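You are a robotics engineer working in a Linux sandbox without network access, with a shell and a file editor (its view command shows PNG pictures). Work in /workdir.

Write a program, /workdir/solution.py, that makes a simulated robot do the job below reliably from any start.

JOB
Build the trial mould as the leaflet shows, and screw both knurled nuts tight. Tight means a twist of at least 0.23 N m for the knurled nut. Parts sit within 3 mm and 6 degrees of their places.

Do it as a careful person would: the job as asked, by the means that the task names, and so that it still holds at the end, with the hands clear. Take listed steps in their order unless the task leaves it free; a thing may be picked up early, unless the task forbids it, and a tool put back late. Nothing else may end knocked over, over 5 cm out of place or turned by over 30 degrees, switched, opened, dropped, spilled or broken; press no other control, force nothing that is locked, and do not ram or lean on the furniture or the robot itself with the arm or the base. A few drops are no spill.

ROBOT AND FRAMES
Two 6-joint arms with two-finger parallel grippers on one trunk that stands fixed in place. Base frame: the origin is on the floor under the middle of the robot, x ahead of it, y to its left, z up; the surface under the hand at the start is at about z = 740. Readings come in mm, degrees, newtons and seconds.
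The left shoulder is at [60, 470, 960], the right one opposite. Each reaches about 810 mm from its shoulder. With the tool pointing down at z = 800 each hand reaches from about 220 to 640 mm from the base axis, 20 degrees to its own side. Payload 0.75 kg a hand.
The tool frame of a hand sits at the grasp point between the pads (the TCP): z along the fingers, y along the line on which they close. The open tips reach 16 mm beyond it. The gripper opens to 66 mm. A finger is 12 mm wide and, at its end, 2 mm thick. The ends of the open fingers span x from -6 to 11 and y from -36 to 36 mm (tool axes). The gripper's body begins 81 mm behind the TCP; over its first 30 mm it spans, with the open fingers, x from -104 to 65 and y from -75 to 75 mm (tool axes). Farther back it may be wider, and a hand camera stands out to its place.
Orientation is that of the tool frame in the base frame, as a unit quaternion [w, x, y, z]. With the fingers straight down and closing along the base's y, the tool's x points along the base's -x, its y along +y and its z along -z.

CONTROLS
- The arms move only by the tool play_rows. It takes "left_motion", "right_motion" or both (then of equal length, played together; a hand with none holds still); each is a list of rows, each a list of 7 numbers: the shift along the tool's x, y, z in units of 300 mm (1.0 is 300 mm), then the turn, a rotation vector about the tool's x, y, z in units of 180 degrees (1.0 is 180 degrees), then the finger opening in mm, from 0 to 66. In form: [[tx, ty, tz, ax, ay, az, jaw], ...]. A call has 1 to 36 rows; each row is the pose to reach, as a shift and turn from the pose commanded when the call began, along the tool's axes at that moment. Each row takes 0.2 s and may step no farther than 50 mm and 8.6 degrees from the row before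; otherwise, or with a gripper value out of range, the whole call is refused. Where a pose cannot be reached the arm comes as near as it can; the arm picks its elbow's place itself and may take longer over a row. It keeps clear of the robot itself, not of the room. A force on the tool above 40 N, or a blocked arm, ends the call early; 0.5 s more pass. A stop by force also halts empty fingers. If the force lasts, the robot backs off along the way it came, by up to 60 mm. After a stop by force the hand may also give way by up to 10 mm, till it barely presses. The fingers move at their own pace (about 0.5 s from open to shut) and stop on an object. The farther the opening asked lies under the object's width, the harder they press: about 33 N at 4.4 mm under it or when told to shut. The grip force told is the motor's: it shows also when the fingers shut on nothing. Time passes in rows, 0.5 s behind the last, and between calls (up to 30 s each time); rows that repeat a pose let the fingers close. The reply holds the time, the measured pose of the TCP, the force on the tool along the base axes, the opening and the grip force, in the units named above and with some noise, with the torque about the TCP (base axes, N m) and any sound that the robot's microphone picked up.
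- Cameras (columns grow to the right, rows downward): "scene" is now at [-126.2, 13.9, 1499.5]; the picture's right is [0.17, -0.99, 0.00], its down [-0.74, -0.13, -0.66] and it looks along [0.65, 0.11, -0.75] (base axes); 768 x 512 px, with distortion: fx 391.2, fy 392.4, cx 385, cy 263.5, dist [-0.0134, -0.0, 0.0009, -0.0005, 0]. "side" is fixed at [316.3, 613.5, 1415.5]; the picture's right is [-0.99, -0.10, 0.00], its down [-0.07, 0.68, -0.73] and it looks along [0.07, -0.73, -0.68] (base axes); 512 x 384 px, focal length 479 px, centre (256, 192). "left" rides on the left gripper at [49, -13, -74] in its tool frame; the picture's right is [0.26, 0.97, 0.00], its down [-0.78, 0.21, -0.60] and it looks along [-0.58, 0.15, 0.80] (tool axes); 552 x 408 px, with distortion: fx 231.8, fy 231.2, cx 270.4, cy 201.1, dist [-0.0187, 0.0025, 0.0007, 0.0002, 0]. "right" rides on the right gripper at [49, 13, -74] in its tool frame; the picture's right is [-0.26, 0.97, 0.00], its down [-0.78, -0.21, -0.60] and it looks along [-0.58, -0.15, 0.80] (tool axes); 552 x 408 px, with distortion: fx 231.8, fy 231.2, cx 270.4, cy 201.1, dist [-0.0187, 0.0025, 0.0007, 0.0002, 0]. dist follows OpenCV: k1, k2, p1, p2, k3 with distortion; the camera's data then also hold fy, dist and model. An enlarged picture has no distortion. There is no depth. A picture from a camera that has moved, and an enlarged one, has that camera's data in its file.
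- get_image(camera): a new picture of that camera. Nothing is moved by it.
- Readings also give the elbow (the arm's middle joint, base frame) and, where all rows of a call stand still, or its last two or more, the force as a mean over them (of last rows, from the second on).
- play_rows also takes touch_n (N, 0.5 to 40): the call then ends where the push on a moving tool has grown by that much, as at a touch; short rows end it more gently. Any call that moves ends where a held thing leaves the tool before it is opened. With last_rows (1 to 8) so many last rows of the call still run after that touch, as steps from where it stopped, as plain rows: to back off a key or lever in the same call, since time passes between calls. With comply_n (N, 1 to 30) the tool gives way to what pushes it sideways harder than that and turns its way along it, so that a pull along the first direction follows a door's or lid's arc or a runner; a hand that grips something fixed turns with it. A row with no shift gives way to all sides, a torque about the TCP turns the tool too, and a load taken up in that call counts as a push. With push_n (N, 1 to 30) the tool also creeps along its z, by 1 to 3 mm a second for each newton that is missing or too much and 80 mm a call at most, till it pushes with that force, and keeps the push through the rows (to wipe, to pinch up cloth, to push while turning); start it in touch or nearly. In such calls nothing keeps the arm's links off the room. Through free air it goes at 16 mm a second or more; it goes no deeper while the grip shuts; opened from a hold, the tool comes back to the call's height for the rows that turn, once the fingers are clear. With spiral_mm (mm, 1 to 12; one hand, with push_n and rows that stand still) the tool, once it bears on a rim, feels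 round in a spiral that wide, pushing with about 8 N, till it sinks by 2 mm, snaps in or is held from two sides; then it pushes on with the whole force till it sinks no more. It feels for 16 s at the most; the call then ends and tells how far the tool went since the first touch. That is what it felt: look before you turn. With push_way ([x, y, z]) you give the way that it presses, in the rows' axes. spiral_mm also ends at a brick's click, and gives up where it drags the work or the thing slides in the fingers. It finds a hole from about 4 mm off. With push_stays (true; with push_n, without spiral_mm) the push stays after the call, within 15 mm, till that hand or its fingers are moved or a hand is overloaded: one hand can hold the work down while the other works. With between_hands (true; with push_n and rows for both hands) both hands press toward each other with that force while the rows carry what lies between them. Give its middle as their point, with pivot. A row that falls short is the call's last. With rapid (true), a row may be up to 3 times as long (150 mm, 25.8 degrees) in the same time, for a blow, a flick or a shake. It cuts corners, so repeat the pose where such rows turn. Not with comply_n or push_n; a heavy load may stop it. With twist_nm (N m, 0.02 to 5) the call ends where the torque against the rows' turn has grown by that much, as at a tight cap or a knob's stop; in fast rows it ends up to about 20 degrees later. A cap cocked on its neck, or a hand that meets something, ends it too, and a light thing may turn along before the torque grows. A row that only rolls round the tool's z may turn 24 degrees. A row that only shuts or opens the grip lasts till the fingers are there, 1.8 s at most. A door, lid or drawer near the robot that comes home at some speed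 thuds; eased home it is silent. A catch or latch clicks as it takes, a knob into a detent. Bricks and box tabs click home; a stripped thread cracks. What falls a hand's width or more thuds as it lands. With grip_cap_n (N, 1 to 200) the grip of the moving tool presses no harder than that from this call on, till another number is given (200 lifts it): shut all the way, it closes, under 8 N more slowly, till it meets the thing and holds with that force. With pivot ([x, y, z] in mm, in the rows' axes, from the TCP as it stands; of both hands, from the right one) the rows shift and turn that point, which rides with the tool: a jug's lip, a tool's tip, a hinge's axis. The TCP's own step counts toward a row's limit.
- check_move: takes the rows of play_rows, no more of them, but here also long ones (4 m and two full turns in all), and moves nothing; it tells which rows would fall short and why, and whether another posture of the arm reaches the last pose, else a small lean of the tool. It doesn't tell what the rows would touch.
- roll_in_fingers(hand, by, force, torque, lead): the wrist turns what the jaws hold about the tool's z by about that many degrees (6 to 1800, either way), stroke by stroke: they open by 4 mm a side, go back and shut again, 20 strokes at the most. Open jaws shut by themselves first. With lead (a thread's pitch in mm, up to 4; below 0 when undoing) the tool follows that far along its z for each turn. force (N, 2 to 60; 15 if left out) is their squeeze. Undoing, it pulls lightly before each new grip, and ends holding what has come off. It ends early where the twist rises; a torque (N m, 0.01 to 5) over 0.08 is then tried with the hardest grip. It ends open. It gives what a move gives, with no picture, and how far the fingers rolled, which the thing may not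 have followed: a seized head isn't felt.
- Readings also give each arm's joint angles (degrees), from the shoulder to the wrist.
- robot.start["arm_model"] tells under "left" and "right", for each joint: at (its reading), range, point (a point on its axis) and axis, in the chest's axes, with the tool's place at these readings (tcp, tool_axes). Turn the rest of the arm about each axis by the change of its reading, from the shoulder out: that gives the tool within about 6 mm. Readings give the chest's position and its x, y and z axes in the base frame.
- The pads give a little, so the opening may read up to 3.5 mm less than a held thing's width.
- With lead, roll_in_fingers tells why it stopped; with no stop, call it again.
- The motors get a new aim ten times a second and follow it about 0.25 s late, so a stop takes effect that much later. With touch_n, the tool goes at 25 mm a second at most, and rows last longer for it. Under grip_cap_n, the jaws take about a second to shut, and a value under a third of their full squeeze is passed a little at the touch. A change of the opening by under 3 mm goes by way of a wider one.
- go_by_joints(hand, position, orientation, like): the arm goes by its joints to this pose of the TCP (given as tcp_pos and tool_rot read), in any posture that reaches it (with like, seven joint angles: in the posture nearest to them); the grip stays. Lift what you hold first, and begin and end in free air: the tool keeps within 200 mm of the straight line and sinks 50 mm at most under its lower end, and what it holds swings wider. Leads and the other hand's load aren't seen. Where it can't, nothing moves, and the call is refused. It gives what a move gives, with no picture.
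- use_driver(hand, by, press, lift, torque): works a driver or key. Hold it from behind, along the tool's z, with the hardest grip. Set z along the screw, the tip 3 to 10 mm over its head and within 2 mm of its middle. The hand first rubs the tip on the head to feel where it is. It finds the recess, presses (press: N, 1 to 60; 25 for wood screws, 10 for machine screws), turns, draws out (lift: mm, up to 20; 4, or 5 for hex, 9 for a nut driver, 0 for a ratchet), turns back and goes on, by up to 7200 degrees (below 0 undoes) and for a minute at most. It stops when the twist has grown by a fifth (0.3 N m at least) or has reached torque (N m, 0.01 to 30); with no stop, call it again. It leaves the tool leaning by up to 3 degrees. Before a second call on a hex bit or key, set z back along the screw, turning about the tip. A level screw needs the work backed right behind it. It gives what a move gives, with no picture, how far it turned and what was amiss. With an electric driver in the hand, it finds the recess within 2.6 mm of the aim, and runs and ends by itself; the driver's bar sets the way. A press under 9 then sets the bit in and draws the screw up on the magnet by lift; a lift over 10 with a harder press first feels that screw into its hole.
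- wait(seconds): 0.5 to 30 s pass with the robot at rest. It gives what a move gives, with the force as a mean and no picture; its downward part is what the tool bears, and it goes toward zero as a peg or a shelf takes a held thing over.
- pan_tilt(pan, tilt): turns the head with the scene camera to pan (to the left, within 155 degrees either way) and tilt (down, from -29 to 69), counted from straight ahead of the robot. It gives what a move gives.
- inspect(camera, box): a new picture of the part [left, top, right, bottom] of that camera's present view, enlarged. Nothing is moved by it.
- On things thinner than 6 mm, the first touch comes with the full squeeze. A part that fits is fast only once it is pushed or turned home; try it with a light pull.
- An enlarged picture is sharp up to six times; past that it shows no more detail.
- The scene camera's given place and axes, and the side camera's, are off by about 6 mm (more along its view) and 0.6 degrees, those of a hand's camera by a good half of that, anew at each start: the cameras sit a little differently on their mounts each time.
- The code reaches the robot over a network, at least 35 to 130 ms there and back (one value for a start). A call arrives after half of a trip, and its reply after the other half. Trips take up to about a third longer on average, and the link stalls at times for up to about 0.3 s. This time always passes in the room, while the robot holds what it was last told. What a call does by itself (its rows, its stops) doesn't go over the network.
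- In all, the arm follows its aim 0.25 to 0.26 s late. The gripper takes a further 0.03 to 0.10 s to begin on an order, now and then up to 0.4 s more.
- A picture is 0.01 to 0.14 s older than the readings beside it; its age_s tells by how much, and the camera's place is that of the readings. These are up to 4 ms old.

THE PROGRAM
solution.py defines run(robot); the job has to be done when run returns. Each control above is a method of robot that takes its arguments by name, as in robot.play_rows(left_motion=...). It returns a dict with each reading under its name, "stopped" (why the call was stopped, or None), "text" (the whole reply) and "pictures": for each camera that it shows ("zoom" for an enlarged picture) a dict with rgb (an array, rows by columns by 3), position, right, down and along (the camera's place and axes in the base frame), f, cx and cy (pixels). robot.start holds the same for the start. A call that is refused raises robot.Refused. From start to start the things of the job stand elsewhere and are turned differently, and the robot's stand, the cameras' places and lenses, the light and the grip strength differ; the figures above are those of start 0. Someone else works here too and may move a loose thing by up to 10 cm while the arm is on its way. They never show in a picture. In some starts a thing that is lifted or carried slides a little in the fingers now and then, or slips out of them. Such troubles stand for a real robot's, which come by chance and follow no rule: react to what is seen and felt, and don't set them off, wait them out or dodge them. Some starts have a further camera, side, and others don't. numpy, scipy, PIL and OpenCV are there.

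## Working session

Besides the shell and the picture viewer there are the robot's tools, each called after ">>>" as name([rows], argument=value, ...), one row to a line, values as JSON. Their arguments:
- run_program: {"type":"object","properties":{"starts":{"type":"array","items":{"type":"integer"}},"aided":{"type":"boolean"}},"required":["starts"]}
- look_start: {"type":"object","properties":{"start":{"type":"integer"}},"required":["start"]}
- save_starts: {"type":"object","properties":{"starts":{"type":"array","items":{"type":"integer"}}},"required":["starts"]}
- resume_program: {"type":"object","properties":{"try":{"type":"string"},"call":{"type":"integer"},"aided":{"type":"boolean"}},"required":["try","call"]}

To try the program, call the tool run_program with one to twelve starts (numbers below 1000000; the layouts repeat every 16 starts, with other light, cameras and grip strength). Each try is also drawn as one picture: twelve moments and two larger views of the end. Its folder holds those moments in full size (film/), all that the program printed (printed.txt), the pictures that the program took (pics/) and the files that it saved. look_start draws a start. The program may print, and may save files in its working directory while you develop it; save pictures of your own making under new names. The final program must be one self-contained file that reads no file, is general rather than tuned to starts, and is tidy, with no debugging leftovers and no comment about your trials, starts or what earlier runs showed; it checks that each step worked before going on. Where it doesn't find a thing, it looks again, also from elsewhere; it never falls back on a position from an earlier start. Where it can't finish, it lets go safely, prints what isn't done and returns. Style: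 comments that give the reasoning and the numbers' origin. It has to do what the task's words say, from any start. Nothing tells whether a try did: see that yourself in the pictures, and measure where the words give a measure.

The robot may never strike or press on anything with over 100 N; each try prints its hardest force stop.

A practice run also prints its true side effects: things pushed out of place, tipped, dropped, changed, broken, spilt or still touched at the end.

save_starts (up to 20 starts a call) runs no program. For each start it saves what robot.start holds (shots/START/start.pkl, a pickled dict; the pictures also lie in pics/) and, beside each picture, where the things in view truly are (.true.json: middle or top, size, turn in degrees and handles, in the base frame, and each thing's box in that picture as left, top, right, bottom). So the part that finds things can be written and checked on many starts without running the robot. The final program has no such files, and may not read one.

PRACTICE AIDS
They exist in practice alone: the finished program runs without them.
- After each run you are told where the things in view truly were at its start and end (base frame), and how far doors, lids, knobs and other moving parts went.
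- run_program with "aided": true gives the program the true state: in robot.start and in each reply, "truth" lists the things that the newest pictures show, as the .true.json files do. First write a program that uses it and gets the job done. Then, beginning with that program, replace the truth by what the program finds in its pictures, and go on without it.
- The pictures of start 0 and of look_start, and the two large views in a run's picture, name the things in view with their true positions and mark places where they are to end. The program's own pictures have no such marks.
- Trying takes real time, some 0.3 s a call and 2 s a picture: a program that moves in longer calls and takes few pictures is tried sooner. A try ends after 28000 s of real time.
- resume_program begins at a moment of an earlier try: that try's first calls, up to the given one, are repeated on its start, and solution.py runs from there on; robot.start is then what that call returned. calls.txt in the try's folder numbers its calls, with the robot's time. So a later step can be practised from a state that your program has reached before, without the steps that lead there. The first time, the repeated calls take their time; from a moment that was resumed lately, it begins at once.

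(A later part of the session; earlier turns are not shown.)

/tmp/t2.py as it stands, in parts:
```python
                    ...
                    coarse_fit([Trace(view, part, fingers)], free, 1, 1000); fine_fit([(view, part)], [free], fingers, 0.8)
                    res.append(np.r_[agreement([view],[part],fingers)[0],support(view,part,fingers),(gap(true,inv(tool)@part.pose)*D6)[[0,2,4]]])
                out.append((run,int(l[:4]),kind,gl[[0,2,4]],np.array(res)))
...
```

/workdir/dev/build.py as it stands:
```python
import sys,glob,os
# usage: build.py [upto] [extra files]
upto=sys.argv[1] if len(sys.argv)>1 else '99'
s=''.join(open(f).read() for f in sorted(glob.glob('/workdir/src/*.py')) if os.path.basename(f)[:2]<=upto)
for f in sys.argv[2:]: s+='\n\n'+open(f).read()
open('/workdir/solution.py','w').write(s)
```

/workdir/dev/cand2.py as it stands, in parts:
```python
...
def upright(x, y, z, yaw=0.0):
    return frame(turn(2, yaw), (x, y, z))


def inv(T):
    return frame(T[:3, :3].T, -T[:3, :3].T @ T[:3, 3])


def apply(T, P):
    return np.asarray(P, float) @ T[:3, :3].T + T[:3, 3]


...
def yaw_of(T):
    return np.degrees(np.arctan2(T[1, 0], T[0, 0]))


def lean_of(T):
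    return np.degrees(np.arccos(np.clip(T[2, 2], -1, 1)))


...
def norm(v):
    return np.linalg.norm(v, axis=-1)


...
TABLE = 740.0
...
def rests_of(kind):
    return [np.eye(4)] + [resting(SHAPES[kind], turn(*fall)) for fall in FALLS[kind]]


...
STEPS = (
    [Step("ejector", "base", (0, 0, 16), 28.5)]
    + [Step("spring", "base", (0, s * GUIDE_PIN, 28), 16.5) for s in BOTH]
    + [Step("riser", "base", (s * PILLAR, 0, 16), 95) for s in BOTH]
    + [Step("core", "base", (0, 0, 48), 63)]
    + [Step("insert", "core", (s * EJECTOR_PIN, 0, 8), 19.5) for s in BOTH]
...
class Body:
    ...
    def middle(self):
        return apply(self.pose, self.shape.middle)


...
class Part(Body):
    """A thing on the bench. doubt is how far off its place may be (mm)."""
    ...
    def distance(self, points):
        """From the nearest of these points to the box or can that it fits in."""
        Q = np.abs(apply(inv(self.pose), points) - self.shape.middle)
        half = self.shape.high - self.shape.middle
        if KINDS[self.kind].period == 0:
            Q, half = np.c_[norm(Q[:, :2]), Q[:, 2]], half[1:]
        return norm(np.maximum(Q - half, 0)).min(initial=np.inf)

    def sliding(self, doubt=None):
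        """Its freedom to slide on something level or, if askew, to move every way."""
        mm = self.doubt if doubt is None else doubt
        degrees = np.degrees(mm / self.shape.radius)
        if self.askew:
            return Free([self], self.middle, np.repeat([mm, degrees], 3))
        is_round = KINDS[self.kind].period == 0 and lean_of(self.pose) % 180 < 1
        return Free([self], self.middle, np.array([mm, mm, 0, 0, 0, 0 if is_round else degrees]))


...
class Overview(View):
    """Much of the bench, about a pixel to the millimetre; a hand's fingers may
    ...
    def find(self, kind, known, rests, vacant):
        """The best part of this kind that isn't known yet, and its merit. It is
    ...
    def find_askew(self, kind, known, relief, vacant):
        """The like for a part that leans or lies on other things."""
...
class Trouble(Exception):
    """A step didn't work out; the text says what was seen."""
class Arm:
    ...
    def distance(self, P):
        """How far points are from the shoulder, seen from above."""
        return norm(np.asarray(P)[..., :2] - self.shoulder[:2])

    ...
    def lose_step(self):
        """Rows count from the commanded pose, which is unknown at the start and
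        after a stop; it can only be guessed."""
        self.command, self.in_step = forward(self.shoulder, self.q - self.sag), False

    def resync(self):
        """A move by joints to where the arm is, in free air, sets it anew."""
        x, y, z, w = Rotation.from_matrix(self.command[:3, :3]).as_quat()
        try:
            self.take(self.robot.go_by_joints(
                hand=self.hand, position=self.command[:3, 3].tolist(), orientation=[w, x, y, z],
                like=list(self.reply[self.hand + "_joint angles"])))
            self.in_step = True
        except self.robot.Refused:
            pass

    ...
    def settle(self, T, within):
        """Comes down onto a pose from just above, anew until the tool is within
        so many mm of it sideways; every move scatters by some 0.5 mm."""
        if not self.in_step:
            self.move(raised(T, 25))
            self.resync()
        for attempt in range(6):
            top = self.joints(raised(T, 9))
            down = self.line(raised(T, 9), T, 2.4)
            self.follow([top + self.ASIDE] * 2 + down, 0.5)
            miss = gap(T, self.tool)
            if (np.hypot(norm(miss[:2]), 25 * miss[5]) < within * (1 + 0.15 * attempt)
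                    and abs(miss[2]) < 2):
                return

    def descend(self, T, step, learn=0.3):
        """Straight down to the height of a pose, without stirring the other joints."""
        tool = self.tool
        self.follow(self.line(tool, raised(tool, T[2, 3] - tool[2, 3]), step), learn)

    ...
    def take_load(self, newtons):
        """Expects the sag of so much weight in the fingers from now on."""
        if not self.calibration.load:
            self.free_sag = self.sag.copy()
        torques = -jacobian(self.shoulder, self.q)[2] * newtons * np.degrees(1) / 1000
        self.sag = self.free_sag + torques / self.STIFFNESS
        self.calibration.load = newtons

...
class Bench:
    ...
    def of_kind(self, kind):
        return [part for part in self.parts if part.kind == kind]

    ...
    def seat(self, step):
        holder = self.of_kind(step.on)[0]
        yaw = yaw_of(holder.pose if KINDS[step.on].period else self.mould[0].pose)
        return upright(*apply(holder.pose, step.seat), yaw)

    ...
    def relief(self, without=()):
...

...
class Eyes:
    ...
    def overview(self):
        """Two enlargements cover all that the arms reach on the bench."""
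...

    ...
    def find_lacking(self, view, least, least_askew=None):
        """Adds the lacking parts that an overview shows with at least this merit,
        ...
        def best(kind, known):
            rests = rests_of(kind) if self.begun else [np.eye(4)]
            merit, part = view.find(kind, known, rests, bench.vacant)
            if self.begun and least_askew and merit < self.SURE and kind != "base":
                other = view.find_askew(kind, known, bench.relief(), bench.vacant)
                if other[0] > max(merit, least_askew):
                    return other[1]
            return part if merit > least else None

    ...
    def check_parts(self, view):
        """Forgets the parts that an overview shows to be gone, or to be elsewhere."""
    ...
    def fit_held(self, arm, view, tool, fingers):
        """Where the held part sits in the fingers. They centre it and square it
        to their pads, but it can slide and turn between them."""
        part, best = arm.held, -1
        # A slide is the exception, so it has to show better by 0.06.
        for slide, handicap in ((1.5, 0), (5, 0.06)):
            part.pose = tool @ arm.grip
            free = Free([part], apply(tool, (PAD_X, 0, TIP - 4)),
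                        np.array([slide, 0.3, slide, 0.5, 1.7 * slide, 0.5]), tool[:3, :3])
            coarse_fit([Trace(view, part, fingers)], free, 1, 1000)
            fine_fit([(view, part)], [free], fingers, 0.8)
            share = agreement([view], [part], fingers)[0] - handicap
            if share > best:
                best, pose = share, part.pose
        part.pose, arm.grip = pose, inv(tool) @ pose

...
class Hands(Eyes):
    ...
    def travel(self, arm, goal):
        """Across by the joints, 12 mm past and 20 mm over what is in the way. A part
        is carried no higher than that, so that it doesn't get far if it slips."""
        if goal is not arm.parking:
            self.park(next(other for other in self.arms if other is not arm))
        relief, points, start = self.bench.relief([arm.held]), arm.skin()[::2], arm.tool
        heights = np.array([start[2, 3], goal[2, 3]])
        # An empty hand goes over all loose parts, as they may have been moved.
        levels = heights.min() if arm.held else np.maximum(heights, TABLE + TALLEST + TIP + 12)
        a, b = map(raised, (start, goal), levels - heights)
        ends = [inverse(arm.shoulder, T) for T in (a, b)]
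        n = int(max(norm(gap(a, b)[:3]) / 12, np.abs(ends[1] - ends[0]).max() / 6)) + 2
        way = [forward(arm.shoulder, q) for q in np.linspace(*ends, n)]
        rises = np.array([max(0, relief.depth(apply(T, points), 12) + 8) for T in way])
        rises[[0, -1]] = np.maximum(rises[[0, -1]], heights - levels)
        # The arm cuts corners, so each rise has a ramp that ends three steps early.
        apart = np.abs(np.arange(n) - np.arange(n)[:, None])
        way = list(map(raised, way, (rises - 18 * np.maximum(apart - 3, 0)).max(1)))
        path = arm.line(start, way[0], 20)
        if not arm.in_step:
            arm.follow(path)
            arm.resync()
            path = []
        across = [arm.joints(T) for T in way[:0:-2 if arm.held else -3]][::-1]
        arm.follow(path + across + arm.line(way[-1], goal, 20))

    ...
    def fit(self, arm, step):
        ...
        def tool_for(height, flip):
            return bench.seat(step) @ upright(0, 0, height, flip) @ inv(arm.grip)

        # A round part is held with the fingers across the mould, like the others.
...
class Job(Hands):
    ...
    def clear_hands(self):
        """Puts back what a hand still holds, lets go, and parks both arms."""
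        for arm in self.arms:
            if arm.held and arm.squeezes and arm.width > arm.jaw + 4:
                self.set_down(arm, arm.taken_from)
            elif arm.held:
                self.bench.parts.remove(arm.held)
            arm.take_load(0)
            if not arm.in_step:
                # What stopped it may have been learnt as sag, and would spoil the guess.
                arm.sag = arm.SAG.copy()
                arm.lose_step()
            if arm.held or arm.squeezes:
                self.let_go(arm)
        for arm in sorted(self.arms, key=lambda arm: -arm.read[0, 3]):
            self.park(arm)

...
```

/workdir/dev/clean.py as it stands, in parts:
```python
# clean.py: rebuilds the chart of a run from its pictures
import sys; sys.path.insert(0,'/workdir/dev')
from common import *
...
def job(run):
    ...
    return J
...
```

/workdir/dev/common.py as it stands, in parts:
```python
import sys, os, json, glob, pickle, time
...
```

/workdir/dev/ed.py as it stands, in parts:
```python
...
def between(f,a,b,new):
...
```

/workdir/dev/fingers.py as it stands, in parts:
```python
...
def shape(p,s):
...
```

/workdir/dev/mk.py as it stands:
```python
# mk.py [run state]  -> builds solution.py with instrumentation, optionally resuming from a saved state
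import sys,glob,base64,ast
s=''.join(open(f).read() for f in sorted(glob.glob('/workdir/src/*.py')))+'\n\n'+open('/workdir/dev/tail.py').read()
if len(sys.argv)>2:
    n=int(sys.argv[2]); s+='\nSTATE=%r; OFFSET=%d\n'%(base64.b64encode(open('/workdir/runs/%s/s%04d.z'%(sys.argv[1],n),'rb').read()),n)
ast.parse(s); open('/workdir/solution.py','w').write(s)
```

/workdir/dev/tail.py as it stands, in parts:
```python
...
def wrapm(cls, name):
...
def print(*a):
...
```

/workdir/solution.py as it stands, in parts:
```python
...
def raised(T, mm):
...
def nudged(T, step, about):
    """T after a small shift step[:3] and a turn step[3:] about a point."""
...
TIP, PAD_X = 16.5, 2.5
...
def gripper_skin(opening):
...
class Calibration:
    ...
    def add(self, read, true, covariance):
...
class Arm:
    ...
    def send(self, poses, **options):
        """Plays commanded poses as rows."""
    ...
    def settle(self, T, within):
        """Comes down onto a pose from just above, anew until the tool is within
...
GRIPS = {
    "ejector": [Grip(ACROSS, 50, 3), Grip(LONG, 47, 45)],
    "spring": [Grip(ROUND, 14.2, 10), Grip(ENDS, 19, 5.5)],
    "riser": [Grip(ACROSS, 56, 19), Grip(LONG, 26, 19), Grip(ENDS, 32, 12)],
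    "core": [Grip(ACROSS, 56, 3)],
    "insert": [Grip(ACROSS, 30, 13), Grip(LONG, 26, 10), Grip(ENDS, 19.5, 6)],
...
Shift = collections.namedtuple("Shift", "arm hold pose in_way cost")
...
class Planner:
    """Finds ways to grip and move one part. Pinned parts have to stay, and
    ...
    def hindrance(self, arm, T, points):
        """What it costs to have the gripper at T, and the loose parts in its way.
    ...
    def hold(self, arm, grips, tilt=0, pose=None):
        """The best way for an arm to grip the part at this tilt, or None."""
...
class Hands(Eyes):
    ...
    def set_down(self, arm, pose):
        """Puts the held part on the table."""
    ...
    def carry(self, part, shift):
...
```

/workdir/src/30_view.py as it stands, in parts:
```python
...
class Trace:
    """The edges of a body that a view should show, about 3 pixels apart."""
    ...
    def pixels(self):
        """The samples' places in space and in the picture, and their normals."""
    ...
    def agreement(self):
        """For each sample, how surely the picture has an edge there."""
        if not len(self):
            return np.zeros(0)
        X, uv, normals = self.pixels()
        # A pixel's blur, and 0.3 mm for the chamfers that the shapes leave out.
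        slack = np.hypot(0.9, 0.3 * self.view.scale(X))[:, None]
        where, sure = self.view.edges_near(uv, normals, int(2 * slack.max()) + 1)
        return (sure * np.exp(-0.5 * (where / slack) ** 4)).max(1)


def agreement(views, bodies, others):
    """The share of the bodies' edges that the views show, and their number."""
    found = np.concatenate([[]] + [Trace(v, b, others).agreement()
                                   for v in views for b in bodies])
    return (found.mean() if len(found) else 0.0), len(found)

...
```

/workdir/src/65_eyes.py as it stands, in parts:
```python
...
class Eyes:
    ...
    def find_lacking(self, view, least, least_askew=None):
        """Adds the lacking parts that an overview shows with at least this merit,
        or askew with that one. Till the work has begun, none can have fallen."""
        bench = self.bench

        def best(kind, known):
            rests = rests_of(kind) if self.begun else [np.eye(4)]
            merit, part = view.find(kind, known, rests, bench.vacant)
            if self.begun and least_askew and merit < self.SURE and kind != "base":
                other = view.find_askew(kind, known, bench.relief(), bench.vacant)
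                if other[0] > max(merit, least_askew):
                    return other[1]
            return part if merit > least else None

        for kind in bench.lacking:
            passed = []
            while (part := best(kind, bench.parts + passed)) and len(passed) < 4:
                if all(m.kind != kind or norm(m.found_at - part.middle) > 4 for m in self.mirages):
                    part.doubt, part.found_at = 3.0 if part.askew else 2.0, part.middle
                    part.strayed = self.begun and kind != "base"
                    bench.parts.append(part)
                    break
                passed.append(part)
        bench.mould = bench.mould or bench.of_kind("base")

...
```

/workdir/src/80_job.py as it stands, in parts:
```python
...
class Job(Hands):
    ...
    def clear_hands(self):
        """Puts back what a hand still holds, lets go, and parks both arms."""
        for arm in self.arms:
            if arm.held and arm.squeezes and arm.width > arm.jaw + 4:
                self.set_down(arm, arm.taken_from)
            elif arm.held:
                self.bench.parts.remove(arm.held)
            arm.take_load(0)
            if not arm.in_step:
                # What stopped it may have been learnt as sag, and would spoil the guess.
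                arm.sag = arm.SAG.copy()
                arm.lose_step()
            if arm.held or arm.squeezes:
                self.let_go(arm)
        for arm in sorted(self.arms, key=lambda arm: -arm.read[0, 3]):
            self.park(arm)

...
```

```bash
cd /workdir; cat > /tmp/e.py <<'E'
import sys; sys.path.insert(0,'dev'); from ed import *
sub('/workdir/src/30_view.py','''        return (sure * np.exp(-0.5 * (where / slack) ** 4)).max(1)
''','''        return (sure * np.exp(-0.5 * (where / slack) ** 4)).max(1)

    def support(self):
        """The share of the edges that show, where two that fall on one count once."""
        uv = self.pixels()[1]
        crowd = np.exp(-0.5 * (norm(uv[:, None] - uv) / 1.2) ** 2).sum(1)
        return (self.agreement() / crowd).sum() / max(len(self), 1)
''')
sub(Y,'''            share = agreement([view], [part], fingers)[0] - handicap
''','''            # Tipped by 19 degrees, a nut would claim its outline for both its rims.
            share = Trace(view, part, fingers).support() - handicap
''')
E
python /tmp/e.py; for f in t t2; do sed -i 's/support(view,part,fingers),/Trace(view,part,fingers).support(),/' /tmp/$f.py; done
A="043_start120 043_start121 043_start122 044_start125 044_start127 044_start129 044_start130 049_start133 049_start202"; B="047_start131 047_start132 047_start133 047_start134 047_start135 047_start136 049_start128 037_start112 044_start123"
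(python /tmp/t2.py /tmp/p1.pkl $A & python /tmp/t2.py /tmp/p2.pkl $B; wait; python /tmp/t.py /tmp/o1.pkl $A & python /tmp/t.py /tmp/o2.pkl $B; wait)
python - <<'E'
import pickle,numpy as np
for a,b in (('p1','p2'),('o1','o2')):
  O=pickle.load(open('/tmp/%s.pkl'%a,'rb'))+pickle.load(open('/tmp/%s.pkl'%b,'rb'))
  rules={'old':lambda r:r[1,0]-r[0,0]>.06}
  for t in (.04,.05,.06,.08): rules['s%.2f'%t]=lambda r,t=t:r[1,1]-r[0,1]>t
  for k in ('nut','spring','bush','insert','sprue','ring'):
    R=[r for _,_,kind,_,r in O if kind==k]
    print(a,k,len(R),{n:sum(bool(abs(r[int(f(r)),4])>5.5 or abs(r[int(f(r)),3])>3.2) for r in R) for n,f in rules.items()})
  print('basin',[(round(r[1,0]-r[0,0],2),round(r[1,1]-r[0,1],2)) for _,_,kind,_,r in O if kind=='nut' and r[1,4]<-15])
E
```

```text
p1 nut 50 {'old': 15, 's0.04': 16, 's0.05': 16, 's0.06': 16, 's0.08': 16}
p1 spring 66 {'old': 18, 's0.04': 19, 's0.05': 19, 's0.06': 19, 's0.08': 22}
p1 bush 64 {'old': 1, 's0.04': 2, 's0.05': 3, 's0.06': 4, 's0.08': 4}
p1 insert 58 {'old': 0, 's0.04': 0, 's0.05': 0, 's0.06': 0, 's0.08': 0}
p1 sprue 30 {'old': 0, 's0.04': 0, 's0.05': 0, 's0.06': 0, 's0.08': 0}
p1 ring 30 {'old': 0, 's0.04': 0, 's0.05': 0, 's0.06': 0, 's0.08': 0}
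basin [(np.float64(0.06), np.float64(-0.07)), (np.float64(0.13), np.float64(0.06))]
o1 nut 116 {'old': 0, 's0.04': 5, 's0.05': 4, 's0.06': 1, 's0.08': 0}
o1 spring 144 {'old': 6, 's0.04': 7, 's0.05': 6, 's0.06': 2, 's0.08': 1}
o1 bush 32 {'old': 0, 's0.04': 0, 's0.05': 0, 's0.06': 0, 's0.08': 0}
o1 insert 32 {'old': 1, 's0.04': 1, 's0.05': 1, 's0.06': 1, 's0.08': 1}
o1 sprue 15 {'old': 0, 's0.04': 0, 's0.05': 0, 's0.06': 0, 's0.08': 0}
o1 ring 15 {'old': 0, 's0.04': 0, 's0.05': 0, 's0.06': 0, 's0.08': 0}
basin [(np.float64(0.02), np.float64(-0.11)), (np.float64(0.01), np.float64(-0.11)), (np.float64(0.01), np.float64(-0.11)), (np.float64(0.0), np.float64(-0.12))]
```

```bash
cd /workdir; cat > /tmp/e.py <<'E'
import sys; sys.path.insert(0,'dev'); from ed import *
sub(A,'''    def resync(self):''','''    def unlearn(self):
        """What stopped the arm may have been learnt as sag, and would spoil the guess."""
        self.sag = self.free_sag = self.SAG.copy()
        self.take_load(self.calibration.load)
        self.lose_step()

    def resync(self):''')
sub(A,'''        for attempt in range(6):
            top''','''        sag = self.sag.copy()
        for attempt in range(6):
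            top''')
sub(A,'''                    and abs(miss[2]) < 2):
                return
''','''                    and abs(miss[2]) < 2):
                return
            # In free air a second try misses by 9 mm at most.
            if attempt and norm(miss[:3]) > 12:
                self.sag = sag
                raise Trouble(f"something keeps the {self.hand} hand off its aim")
''')
sub(J,'''        for arm in self.arms:
            if arm.held and arm.squeezes''','''        for arm in self.arms:
            if not arm.in_step:
                arm.unlearn()
            if arm.held and arm.squeezes''')
sub(J,'''            if not arm.in_step:
                # What stopped it may have been learnt as sag, and would spoil the guess.
                arm.sag = arm.SAG.copy()
                arm.lose_step()
''','')
sub(H,'''            return bench.seat(step) @ upright(0, 0, height, flip) @ inv(arm.grip)
''','''            T = bench.seat(step) @ upright(0, 0, height, flip) @ inv(arm.grip)
            # Leaning more than this to make up for a slide, the hand would meet the mould.
            if 180 - lean_of(T) > 15:
                raise Trouble(f"the {part.name} sits askew in the fingers")
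            return T
''')
E
python /tmp/e.py; cat > /tmp/t.py <<'E'
import sys; sys.path.insert(0,'/workdir/dev')
from clean import *
J=job('052_start212'); b=J.bench; base=b.mould[0]; base.pose=upright(439,-149,TABLE,-96); blk=b.of_kind('block')[0]
b.parts=[base,blk]
for st in STEPS[:-1]:
    p=Part(st.kind,b.seat(st)); b.parts.append(p); b.mould.append(p)
print(b.mould[-1].place)
b.mould[-1].pose=upright(444,-100,836,0)
J.robot.q=[769,770]; v=J.overview(); J.check_parts(v); print(base.place,blk.place,yaw_of(blk.pose),b.lacking)
m,p=v.find('nut',b.parts,rests_of('nut'),b.vacant); print(m,p.middle,lean_of(p.pose),[o.kind for o in b.parts if o.distance((apply(p.pose,p.shape.corners)+p.middle)/2)==0],blk.distance(apply(p.pose,p.shape.corners)))
m,p=v.find_askew('nut',b.parts,b.relief(),b.vacant); print(m,p.middle,lean_of(p.pose))
E
python /tmp/t.py
```

```text
[ 433.77 -198.73  836.  ]
[ 439.71 -152.93  740.  ] [400.72  -4.9  740.  ] 89.3599693641272 ['block', 'nut']
0.6561789574906775 [409.12 -11.03 748.3 ] 0.0 [] 0.0
0.49008232061428486 [ 384.1  -201.93  765.56] 125.45830454910765
```

```bash
cd /workdir; cat > /tmp/e.py <<'E'
import sys; sys.path.insert(0,'dev'); from ed import *
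sub(Y,'''            merit, part = view.find(kind, known, rests, bench.vacant)
''','''            merit, part = view.find(kind, known, rests, bench.vacant)
            # What stands on another part looks as if it stood on the table, sunk into that one.
            if part and self.begun and any(map(part.overlaps, bench.parts)):
                merit = 0
''')
sub(F,'''    def sliding(self, doubt=None):''','''    def overlaps(self, other):
        """By more than two poor fits could explain."""
        return other.distance((apply(self.pose, self.shape.corners) + self.middle) / 2) == 0

    def sliding(self, doubt=None):''')
E
python /tmp/e.py; cat > /tmp/t.py <<'E'
import sys; sys.path.insert(0,'/workdir/dev')
from clean import *
for pics,n in (([769,770],-1),([636,637],-2)):
  J=job('052_start212'); b=J.bench; base=b.mould[0]; base.pose=upright(439.7,-153,TABLE,84); blk=b.of_kind('block')[0]
  b.parts=[base,blk]
  for st in STEPS[:n]:
    p=Part(st.kind,b.seat(st)); b.parts.append(p); b.mould.append(p)
  J.robot.q=pics; v=J.overview(); J.check_parts(v); print(b.lacking)
  old=Overview.find_askew
  def fa(self,*a): r=old(self,*a); print('  askew',a[0],'%.2f'%r[0],r[1] and r[1].middle); return r
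  Overview.find_askew=fa; of=Overview.find
  def ff(self,*a): r=of(self,*a); print('  flat',a[0],'%.2f'%r[0],r[1] and r[1].middle); return r
  Overview.find=ff
  for a in ((.6,),(.4,.52),(.4,.4)):
    J.find_lacking(v,*a); print(a,b.lacking,[(p.kind,p.middle.round(),round(lean_of(p.pose)),round(yaw_of(p.pose)),p.askew) for p in b.parts if p not in b.mould])
  Overview.find_askew=old; Overview.find=of
E
python /tmp/t.py
```

```text
['block', 'nut']
  flat block 0.46 [403.8   -0.55 749.5 ]
  flat nut 0.66 [409.12 -11.03 748.3 ]
(0.6,) ['block'] [('nut', array([409., -11., 748.]), 0, 0, False)]
  flat block 0.68 [403.77  -0.55 749.5 ]
  askew block 0.46 [389.88  11.1  770.97]
(0.4, 0.52) ['block'] [('nut', array([409., -11., 748.]), 0, 0, False)]
  flat block 0.68 [403.77  -0.55 749.5 ]
  askew block 0.46 [389.88  11.1  770.97]
(0.4, 0.4) [] [('nut', array([409., -11., 748.]), 0, 0, False), ('block', array([390.,  11., 771.]), 80, -177, True)]
['nut', 'nut']
  flat nut 0.53 [ 537.91 -147.74  751.62]
  flat nut 0.53 [ 537.91 -147.74  751.62]
(0.6,) ['nut', 'nut'] [('block', array([403.,  -3., 750.]), 0, 78, False)]
  flat nut 0.53 [ 537.91 -147.74  751.62]
  askew nut 0.70 [394.86 -10.42 768.14]
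  flat nut 0.53 [ 537.91 -147.74  751.62]
  askew nut 0.47 [ 383.8  -201.02  766.2 ]
(0.4, 0.52) [] [('block', array([403.,  -3., 750.]), 0, 78, False), ('nut', array([395., -10., 768.]), 2, 180, True), ('nut', array([ 538., -148.,  752.]), 51, -3, False)]
(0.4, 0.4) [] [('block', array([403.,  -3., 750.]), 0, 78, False), ('nut', array([395., -10., 768.]), 2, 180, True), ('nut', array([ 538., -148.,  752.]), 51, -3, False)]
```

```bash
cd /workdir; cat > /tmp/e.py <<'E'
import sys; sys.path.insert(0,'dev'); from ed import *
sub(Y,'''            # What stands on another part looks as if it stood on the table, sunk into that one.
            if part and self.begun and any(map(part.overlaps, bench.parts)):
''','''            if part and any(map(part.sunk_in, bench.parts)):
''')
sub(F,'''    def overlaps(self, other):
        """By more than two poor fits could explain."""
        return other.distance((apply(self.pose, self.shape.corners) + self.middle) / 2) == 0
''','''    def sunk_in(self, other):
        """Whether its inner half reaches into a larger part. It then stands on that
        one, which looks much like standing on the table behind it."""
        inner = (apply(self.pose, self.shape.corners) + self.middle) / 2
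        return self.on_table and self.shape.radius < other.shape.radius and not other.distance(inner)
''')
sub(Y,'''                    bench.parts.append(part)
                    break
''','''                    bench.parts[:] = [p for p in bench.parts if not (p.strayed and p.sunk_in(part))]
                    bench.parts.append(part)
                    break
''')
E
python /tmp/e.py; python /tmp/t.py | grep -v "^  "; python dev/lint.py; sed -n '/def find_lacking/,/def first_overview/p' src/65_eyes.py
```

```text
['block', 'nut']
(0.6,) ['block'] [('nut', array([409., -11., 748.]), 0, 0, False)]
(0.4, 0.52) ['nut'] [('block', array([404.,  -1., 750.]), 0, 76, False)]
(0.4, 0.4) [] [('block', array([404.,  -1., 750.]), 0, 76, False), ('nut', array([395., -10., 768.]), 2, 180, True)]
['nut', 'nut']
(0.6,) ['nut', 'nut'] [('block', array([403.,  -3., 750.]), 0, 78, False)]
(0.4, 0.52) [] [('block', array([403.,  -3., 750.]), 0, 78, False), ('nut', array([395., -10., 768.]), 2, 180, True), ('nut', array([ 538., -148.,  752.]), 51, -3, False)]
(0.4, 0.4) [] [('block', array([403.,  -3., 750.]), 0, 78, False), ('nut', array([395., -10., 768.]), 2, 180, True), ('nut', array([ 538., -148.,  752.]), 51, -3, False)]
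unused ['_', '__len__', 'run']
[658] 2612
    def find_lacking(self, view, least, least_askew=None):
        """Adds the lacking parts that an overview shows with at least this merit,
        or askew with that one. Till the work has begun, none can have fallen."""
        bench = self.bench

        def best(kind, known):
            rests = rests_of(kind) if self.begun else [np.eye(4)]
            merit, part = view.find(kind, known, rests, bench.vacant)
            if part and any(map(part.sunk_in, bench.parts)):
                merit = 0
            if self.begun and least_askew and merit < self.SURE and kind != "base":
                other = view.find_askew(kind, known, bench.relief(), bench.vacant)
                if other[0] > max(merit, least_askew):
                    return other[1]
            return part if merit > least else None

        for kind in bench.lacking:
            passed = []
            while (part := best(kind, bench.parts + passed)) and len(passed) < 4:
                if all(m.kind != kind or norm(m.found_at - part.middle) > 4 for m in self.mirages):
                    part.doubt, part.found_at = 3.0 if part.askew else 2.0, part.middle
                    part.strayed = self.begun and kind != "base"
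                    bench.parts[:] = [p for p in bench.parts if not (p.strayed and p.sunk_in(part))]
                    bench.parts.append(part)
                    break
                passed.append(part)
        bench.mould = bench.mould or bench.of_kind("base")

    def first_overview(self):
```

```bash
cd /workdir; cat > /tmp/e.py <<'E'
import sys; sys.path.insert(0,'dev'); from ed import *
between(J,'''            if not arm.in_step:
                arm.unlearn()''','''            if arm.held or arm.squeezes:''','''            holds = arm.held and arm.squeezes and arm.width > arm.jaw + 4
            if not holds:
                arm.take_load(0)
            if not arm.in_step:
                arm.unlearn()
            if holds:
                self.set_down(arm, arm.taken_from)
            elif arm.held:
                self.bench.parts.remove(arm.held)
''')
sub(F,'''        return self.on_table and self.shape.radius < other.shape.radius and not other.distance(inner)
''','''        smaller = self.shape.radius < other.shape.radius
        return smaller and self.on_table and other.distance(inner) == 0
''')
E
python /tmp/e.py; python dev/lint.py; sed -n '/def clear_hands/,/def behind/p' src/80_job.py; cat > dev/x_inject.py <<'E'

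# dev only: a nut set on the block, a false tilt in the fingers, a stop with a part in hand
_did = set()
@wrapm(Job, 'advance')
def _(old, self):
    if len(self.bench.mould) == 2 and 'nut' not in _did:
        _did.add('nut'); block = self.bench.of_kind('block')[0]
        for nut, tilt, arm in itertools.product(self.bench.of_kind('nut'), (0, 12, -12), self.arms):
            pl = Planner(self.bench, nut, pinned=self.bench.loose); hold = pl.hold(arm, GRIPS['nut'][:1], tilt)
            for yaw in range(0, 360, 30) if hold else []:
                pose = upright(*(block.place + (4, -6, 19)), yaw)
                if pl.hindrance(arm, pose @ inv(nut.pose) @ hold.tool, gripper_skin(38))[0] < 4:
                    self.carry(nut, Shift(arm, hold, pose, [], 0)); self.bench.parts.remove(nut); raise Trouble('nut on block')
    return old(self)
@wrapm(Hands, 'inspect_from')
def _(old, self, arm, T):
    r = old(self, arm, T)
    if arm.held and arm.held.kind == 'spring' and self.fitting and 'tilt' not in _did:
        _did.add('tilt'); arm.grip = nudged(arm.grip, np.r_[0, 0, 0, 0, -0.3, 0], np.array([PAD_X, 0, TIP - 4]))
    elif arm.held and arm.held.kind == 'riser' and self.fitting and 'stop' not in _did:
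        _did.add('stop'); arm.settle(raised(arm.tool, -5) @ upright(0, 12, 0), 2); arm.sag += (3, 4, -3, 2, 2, 0)
        arm.send([raised(arm.command, -25)], touch_n=3)
    return r
STOP_AT = 5
E
python dev/mk.py; cat dev/x_inject.py >> solution.py
```

```text
unused ['_', '__len__', 'run']
[] 2615
    def clear_hands(self):
        """Puts back what a hand still holds, lets go, and parks both arms."""
        for arm in self.arms:
            holds = arm.held and arm.squeezes and arm.width > arm.jaw + 4
            if not holds:
                arm.take_load(0)
            if not arm.in_step:
                arm.unlearn()
            if holds:
                self.set_down(arm, arm.taken_from)
            elif arm.held:
                self.bench.parts.remove(arm.held)
            if arm.held or arm.squeezes:
                self.let_go(arm)
        for arm in sorted(self.arms, key=lambda arm: -arm.read[0, 3]):
            self.park(arm)

    def behind_mould(self):
```

>>> run_program(starts=[212,208], aided=true)

```text
start 212: the program ran to its end; ended at 494 s after 298 calls; force stops 0; side effects: none; picture: runs/053_start212/film.png
truly, at the start (base frame, mm): mould base plate middle [490.0, 25.0, 796.0], turned -90.0 degrees; ejector plate middle [288.0, 217.0, 770.0], turned 49.0 degrees; core plate middle [426.0, 198.0, 749.0], turned -71.0 degrees; cavity plate middle [530.0, 195.0, 750.0], turned -95.0 degrees; riser block middle [326.0, -215.0, 756.0], turned 79.0 degrees; return spring middle [305.0, -155.0, 750.0], turned 24.0 degrees; copper insert middle [321.0, -45.0, 750.0], turned 51.0 degrees; guide bush middle [383.0, 64.0, 753.0], turned 99.0 degrees; riser block middle [328.0, 116.0, 756.0], turned -101.0 degrees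; return spring middle [379.0, -71.0, 750.0], turned -45.0 degrees; copper insert middle [278.0, 54.0, 750.0], turned 14.0 degrees; guide bush middle [308.0, -269.0, 753.0], turned 122.0 degrees; sprue bush middle [566.0, 17.0, 755.0], turned -16.0 degrees; locating ring middle [476.0, -230.0, 745.0], turned 76.0 degrees; knurled nut middle [537.0, -145.0, 748.0], turned -47.0 degrees; knurled nut middle [481.0, -104.0, 748.0], turned -11.0 degrees
truly, at the end (base frame, mm): mould base plate middle [450.0, -163.0, 796.0], turned -90.0 degrees; ejector plate middle [450.0, -163.0, 786.0], turned 89.0 degrees; core plate middle [426.0, 198.0, 749.0], turned -71.0 degrees; cavity plate middle [530.0, 195.0, 750.0], turned -95.0 degrees; riser block middle [450.0, -113.0, 772.0], turned 89.0 degrees; return spring middle [434.0, -163.0, 778.0], turned 64.0 degrees; copper insert middle [321.0, -45.0, 750.0], turned 51.0 degrees; guide bush middle [383.0, 64.0, 753.0], turned 99.0 degrees; riser block middle [450.0, -213.0, 772.0], turned 90.0 degrees; return spring middle [467.0, -163.0, 778.0], turned 23.0 degrees; copper insert middle [278.0, 54.0, 750.0], turned 14.0 degrees; guide bush middle [308.0, -269.0, 753.0], turned 122.0 degrees; sprue bush middle [566.0, 17.0, 755.0], turned -16.0 degrees; locating ring middle [350.0, -127.0, 745.0], turned 106.0 degrees; knurled nut middle [537.0, -145.0, 748.0], turned -47.0 degrees; knurled nut middle [324.0, 14.0, 748.0], turned 19.0 degrees
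Looking again: nut on block.
Looking again: the right arm stopped in row 1 (right hand): the force on the tool changed by as much as was as
Stopped by KeyError('stop').
Not fitted: core plate, copper insert, copper insert, cavity plate, guide bush, guide bush, sprue bush, locati
298 calls 58 pics cpu 83

start 208: the program ran to its end; ended at 587 s after 335 calls; force stops 0; side effects: none; picture: runs/053_start208/film.png
truly, at the start (base frame, mm): mould base plate middle [492.0, -22.0, 796.0], turned -83.0 degrees; ejector plate middle [336.0, -62.0, 770.0], turned -94.0 degrees; core plate middle [432.0, 164.0, 749.0], turned -100.0 degrees; cavity plate middle [526.0, 196.0, 750.0], turned 91.0 degrees; riser block middle [296.0, 122.0, 756.0], turned -120.0 degrees; return spring middle [455.0, -141.0, 750.0], turned -136.0 degrees; copper insert middle [291.0, -178.0, 750.0], turned -56.0 degrees; guide bush middle [511.0, -315.0, 753.0], turned -64.0 degrees; riser block middle [285.0, 49.0, 756.0], turned 113.0 degrees; return spring middle [388.0, 7.0, 750.0], turned -142.0 degrees; copper insert middle [368.0, -142.0, 750.0], turned -51.0 degrees; guide bush middle [445.0, -219.0, 753.0], turned 61.0 degrees; sprue bush middle [513.0, -168.0, 755.0], turned -57.0 degrees; locating ring middle [348.0, -275.0, 745.0], turned -61.0 degrees; knurled nut middle [269.0, -41.0, 748.0], turned 1.0 degrees; knurled nut middle [498.0, -255.0, 748.0], turned 140.0 degrees
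truly, at the end (base frame, mm): mould base plate middle [448.0, -148.0, 796.0], turned -111.0 degrees; ejector plate middle [448.0, -148.0, 786.0], turned -111.0 degrees; core plate middle [432.0, 164.0, 749.0], turned -100.0 degrees; cavity plate middle [526.0, 196.0, 750.0], turned 91.0 degrees; riser block middle [430.0, -195.0, 772.0], turned -111.0 degrees; return spring middle [433.0, -142.0, 778.0], turned -130.0 degrees; copper insert middle [291.0, -178.0, 750.0], turned -56.0 degrees; guide bush middle [511.0, -315.0, 753.0], turned -64.0 degrees; riser block middle [467.0, -101.0, 772.0], turned 69.0 degrees; return spring middle [463.0, -154.0, 778.0], turned 179.0 degrees; copper insert middle [368.0, -142.0, 750.0], turned -51.0 degrees; guide bush middle [336.0, -212.0, 753.0], turned 31.0 degrees; sprue bush middle [458.0, -301.0, 755.0], turned -28.0 degrees; locating ring middle [348.0, -275.0, 745.0], turned -61.0 degrees; knurled nut middle [269.0, -41.0, 748.0], turned 1.0 degrees; knurled nut middle [327.0, -89.0, 748.0], turned -160.0 degrees
Looking again: not where it was: ejector.
Looking again: nut on block.
Looking again: the return spring sits askew in the fingers.
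Looking again: the right arm stopped in row 1 (right hand): the force on the tool changed by as much as was as
Stopped by KeyError('stop').
Not fitted: core plate, copper insert, copper insert, cavity plate, guide bush, guide bush, sprue bush, locati
335 calls 67 pics cpu 94
```

```bash
cd /workdir; python dev/lint.py; python dev/build.py; cp solution.py dev/cand3.py; wc -l solution.py; diff dev/cand2.py dev/cand3.py | head -150; grep -n "truth\|open(\|pickle\|inject" solution.py | head
```

```text
unused ['_', '__len__', 'run']
[] 2615
2614 solution.py
504a505,510
>     def support(self):
>         """The share of the edges that show, where two that fall on one count once."""
>         uv = self.pixels()[1]
>         crowd = np.exp(-0.5 * (norm(uv[:, None] - uv) / 1.2) ** 2).sum(1)
>         return (self.agreement() / crowd).sum() / max(len(self), 1)
> 
647a654,660
>     def sunk_in(self, other):
>         """Whether its inner half reaches into a larger part. It then stands on that
>         one, which looks much like standing on the table behind it."""
>         inner = (apply(self.pose, self.shape.corners) + self.middle) / 2
>         smaller = self.shape.radius < other.shape.radius
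>         return smaller and self.on_table and other.distance(inner) == 0
> 
1122a1136,1141
>     def unlearn(self):
>         """What stopped the arm may have been learnt as sag, and would spoil the guess."""
>         self.sag = self.free_sag = self.SAG.copy()
>         self.take_load(self.calibration.load)
>         self.lose_step()
> 
1184a1204
>         sag = self.sag.copy()
1192a1213,1216
>             # In free air a second try misses by 9 mm at most.
>             if attempt and norm(miss[:3]) > 12:
>                 self.sag = sag
>                 raise Trouble(f"something keeps the {self.hand} hand off its aim")
1771a1796,1797
>             if part and any(map(part.sunk_in, bench.parts)):
>                 merit = 0
1783a1810
>                     bench.parts[:] = [p for p in bench.parts if not (p.strayed and p.sunk_in(part))]
1898c1925,1926
<             share = agreement([view], [part], fingers)[0] - handicap
---
>             # Tipped by 19 degrees, a nut would claim its outline for both its rims.
>             share = Trace(view, part, fingers).support() - handicap
2227c2255,2259
<             return bench.seat(step) @ upright(0, 0, height, flip) @ inv(arm.grip)
---
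>             T = bench.seat(step) @ upright(0, 0, height, flip) @ inv(arm.grip)
>             # Leaning more than this to make up for a slide, the hand would meet the mould.
>             if 180 - lean_of(T) > 15:
>                 raise Trouble(f"the {part.name} sits askew in the fingers")
>             return T
2434c2466,2471
<             if arm.held and arm.squeezes and arm.width > arm.jaw + 4:
---
>             holds = arm.held and arm.squeezes and arm.width > arm.jaw + 4
>             if not holds:
>                 arm.take_load(0)
>             if not arm.in_step:
>                 arm.unlearn()
>             if holds:
2438,2442d2474
<             arm.take_load(0)
<             if not arm.in_step:
<                 # What stopped it may have been learnt as sag, and would spoil the guess.
<                 arm.sag = arm.SAG.copy()
<                 arm.lose_step()
```

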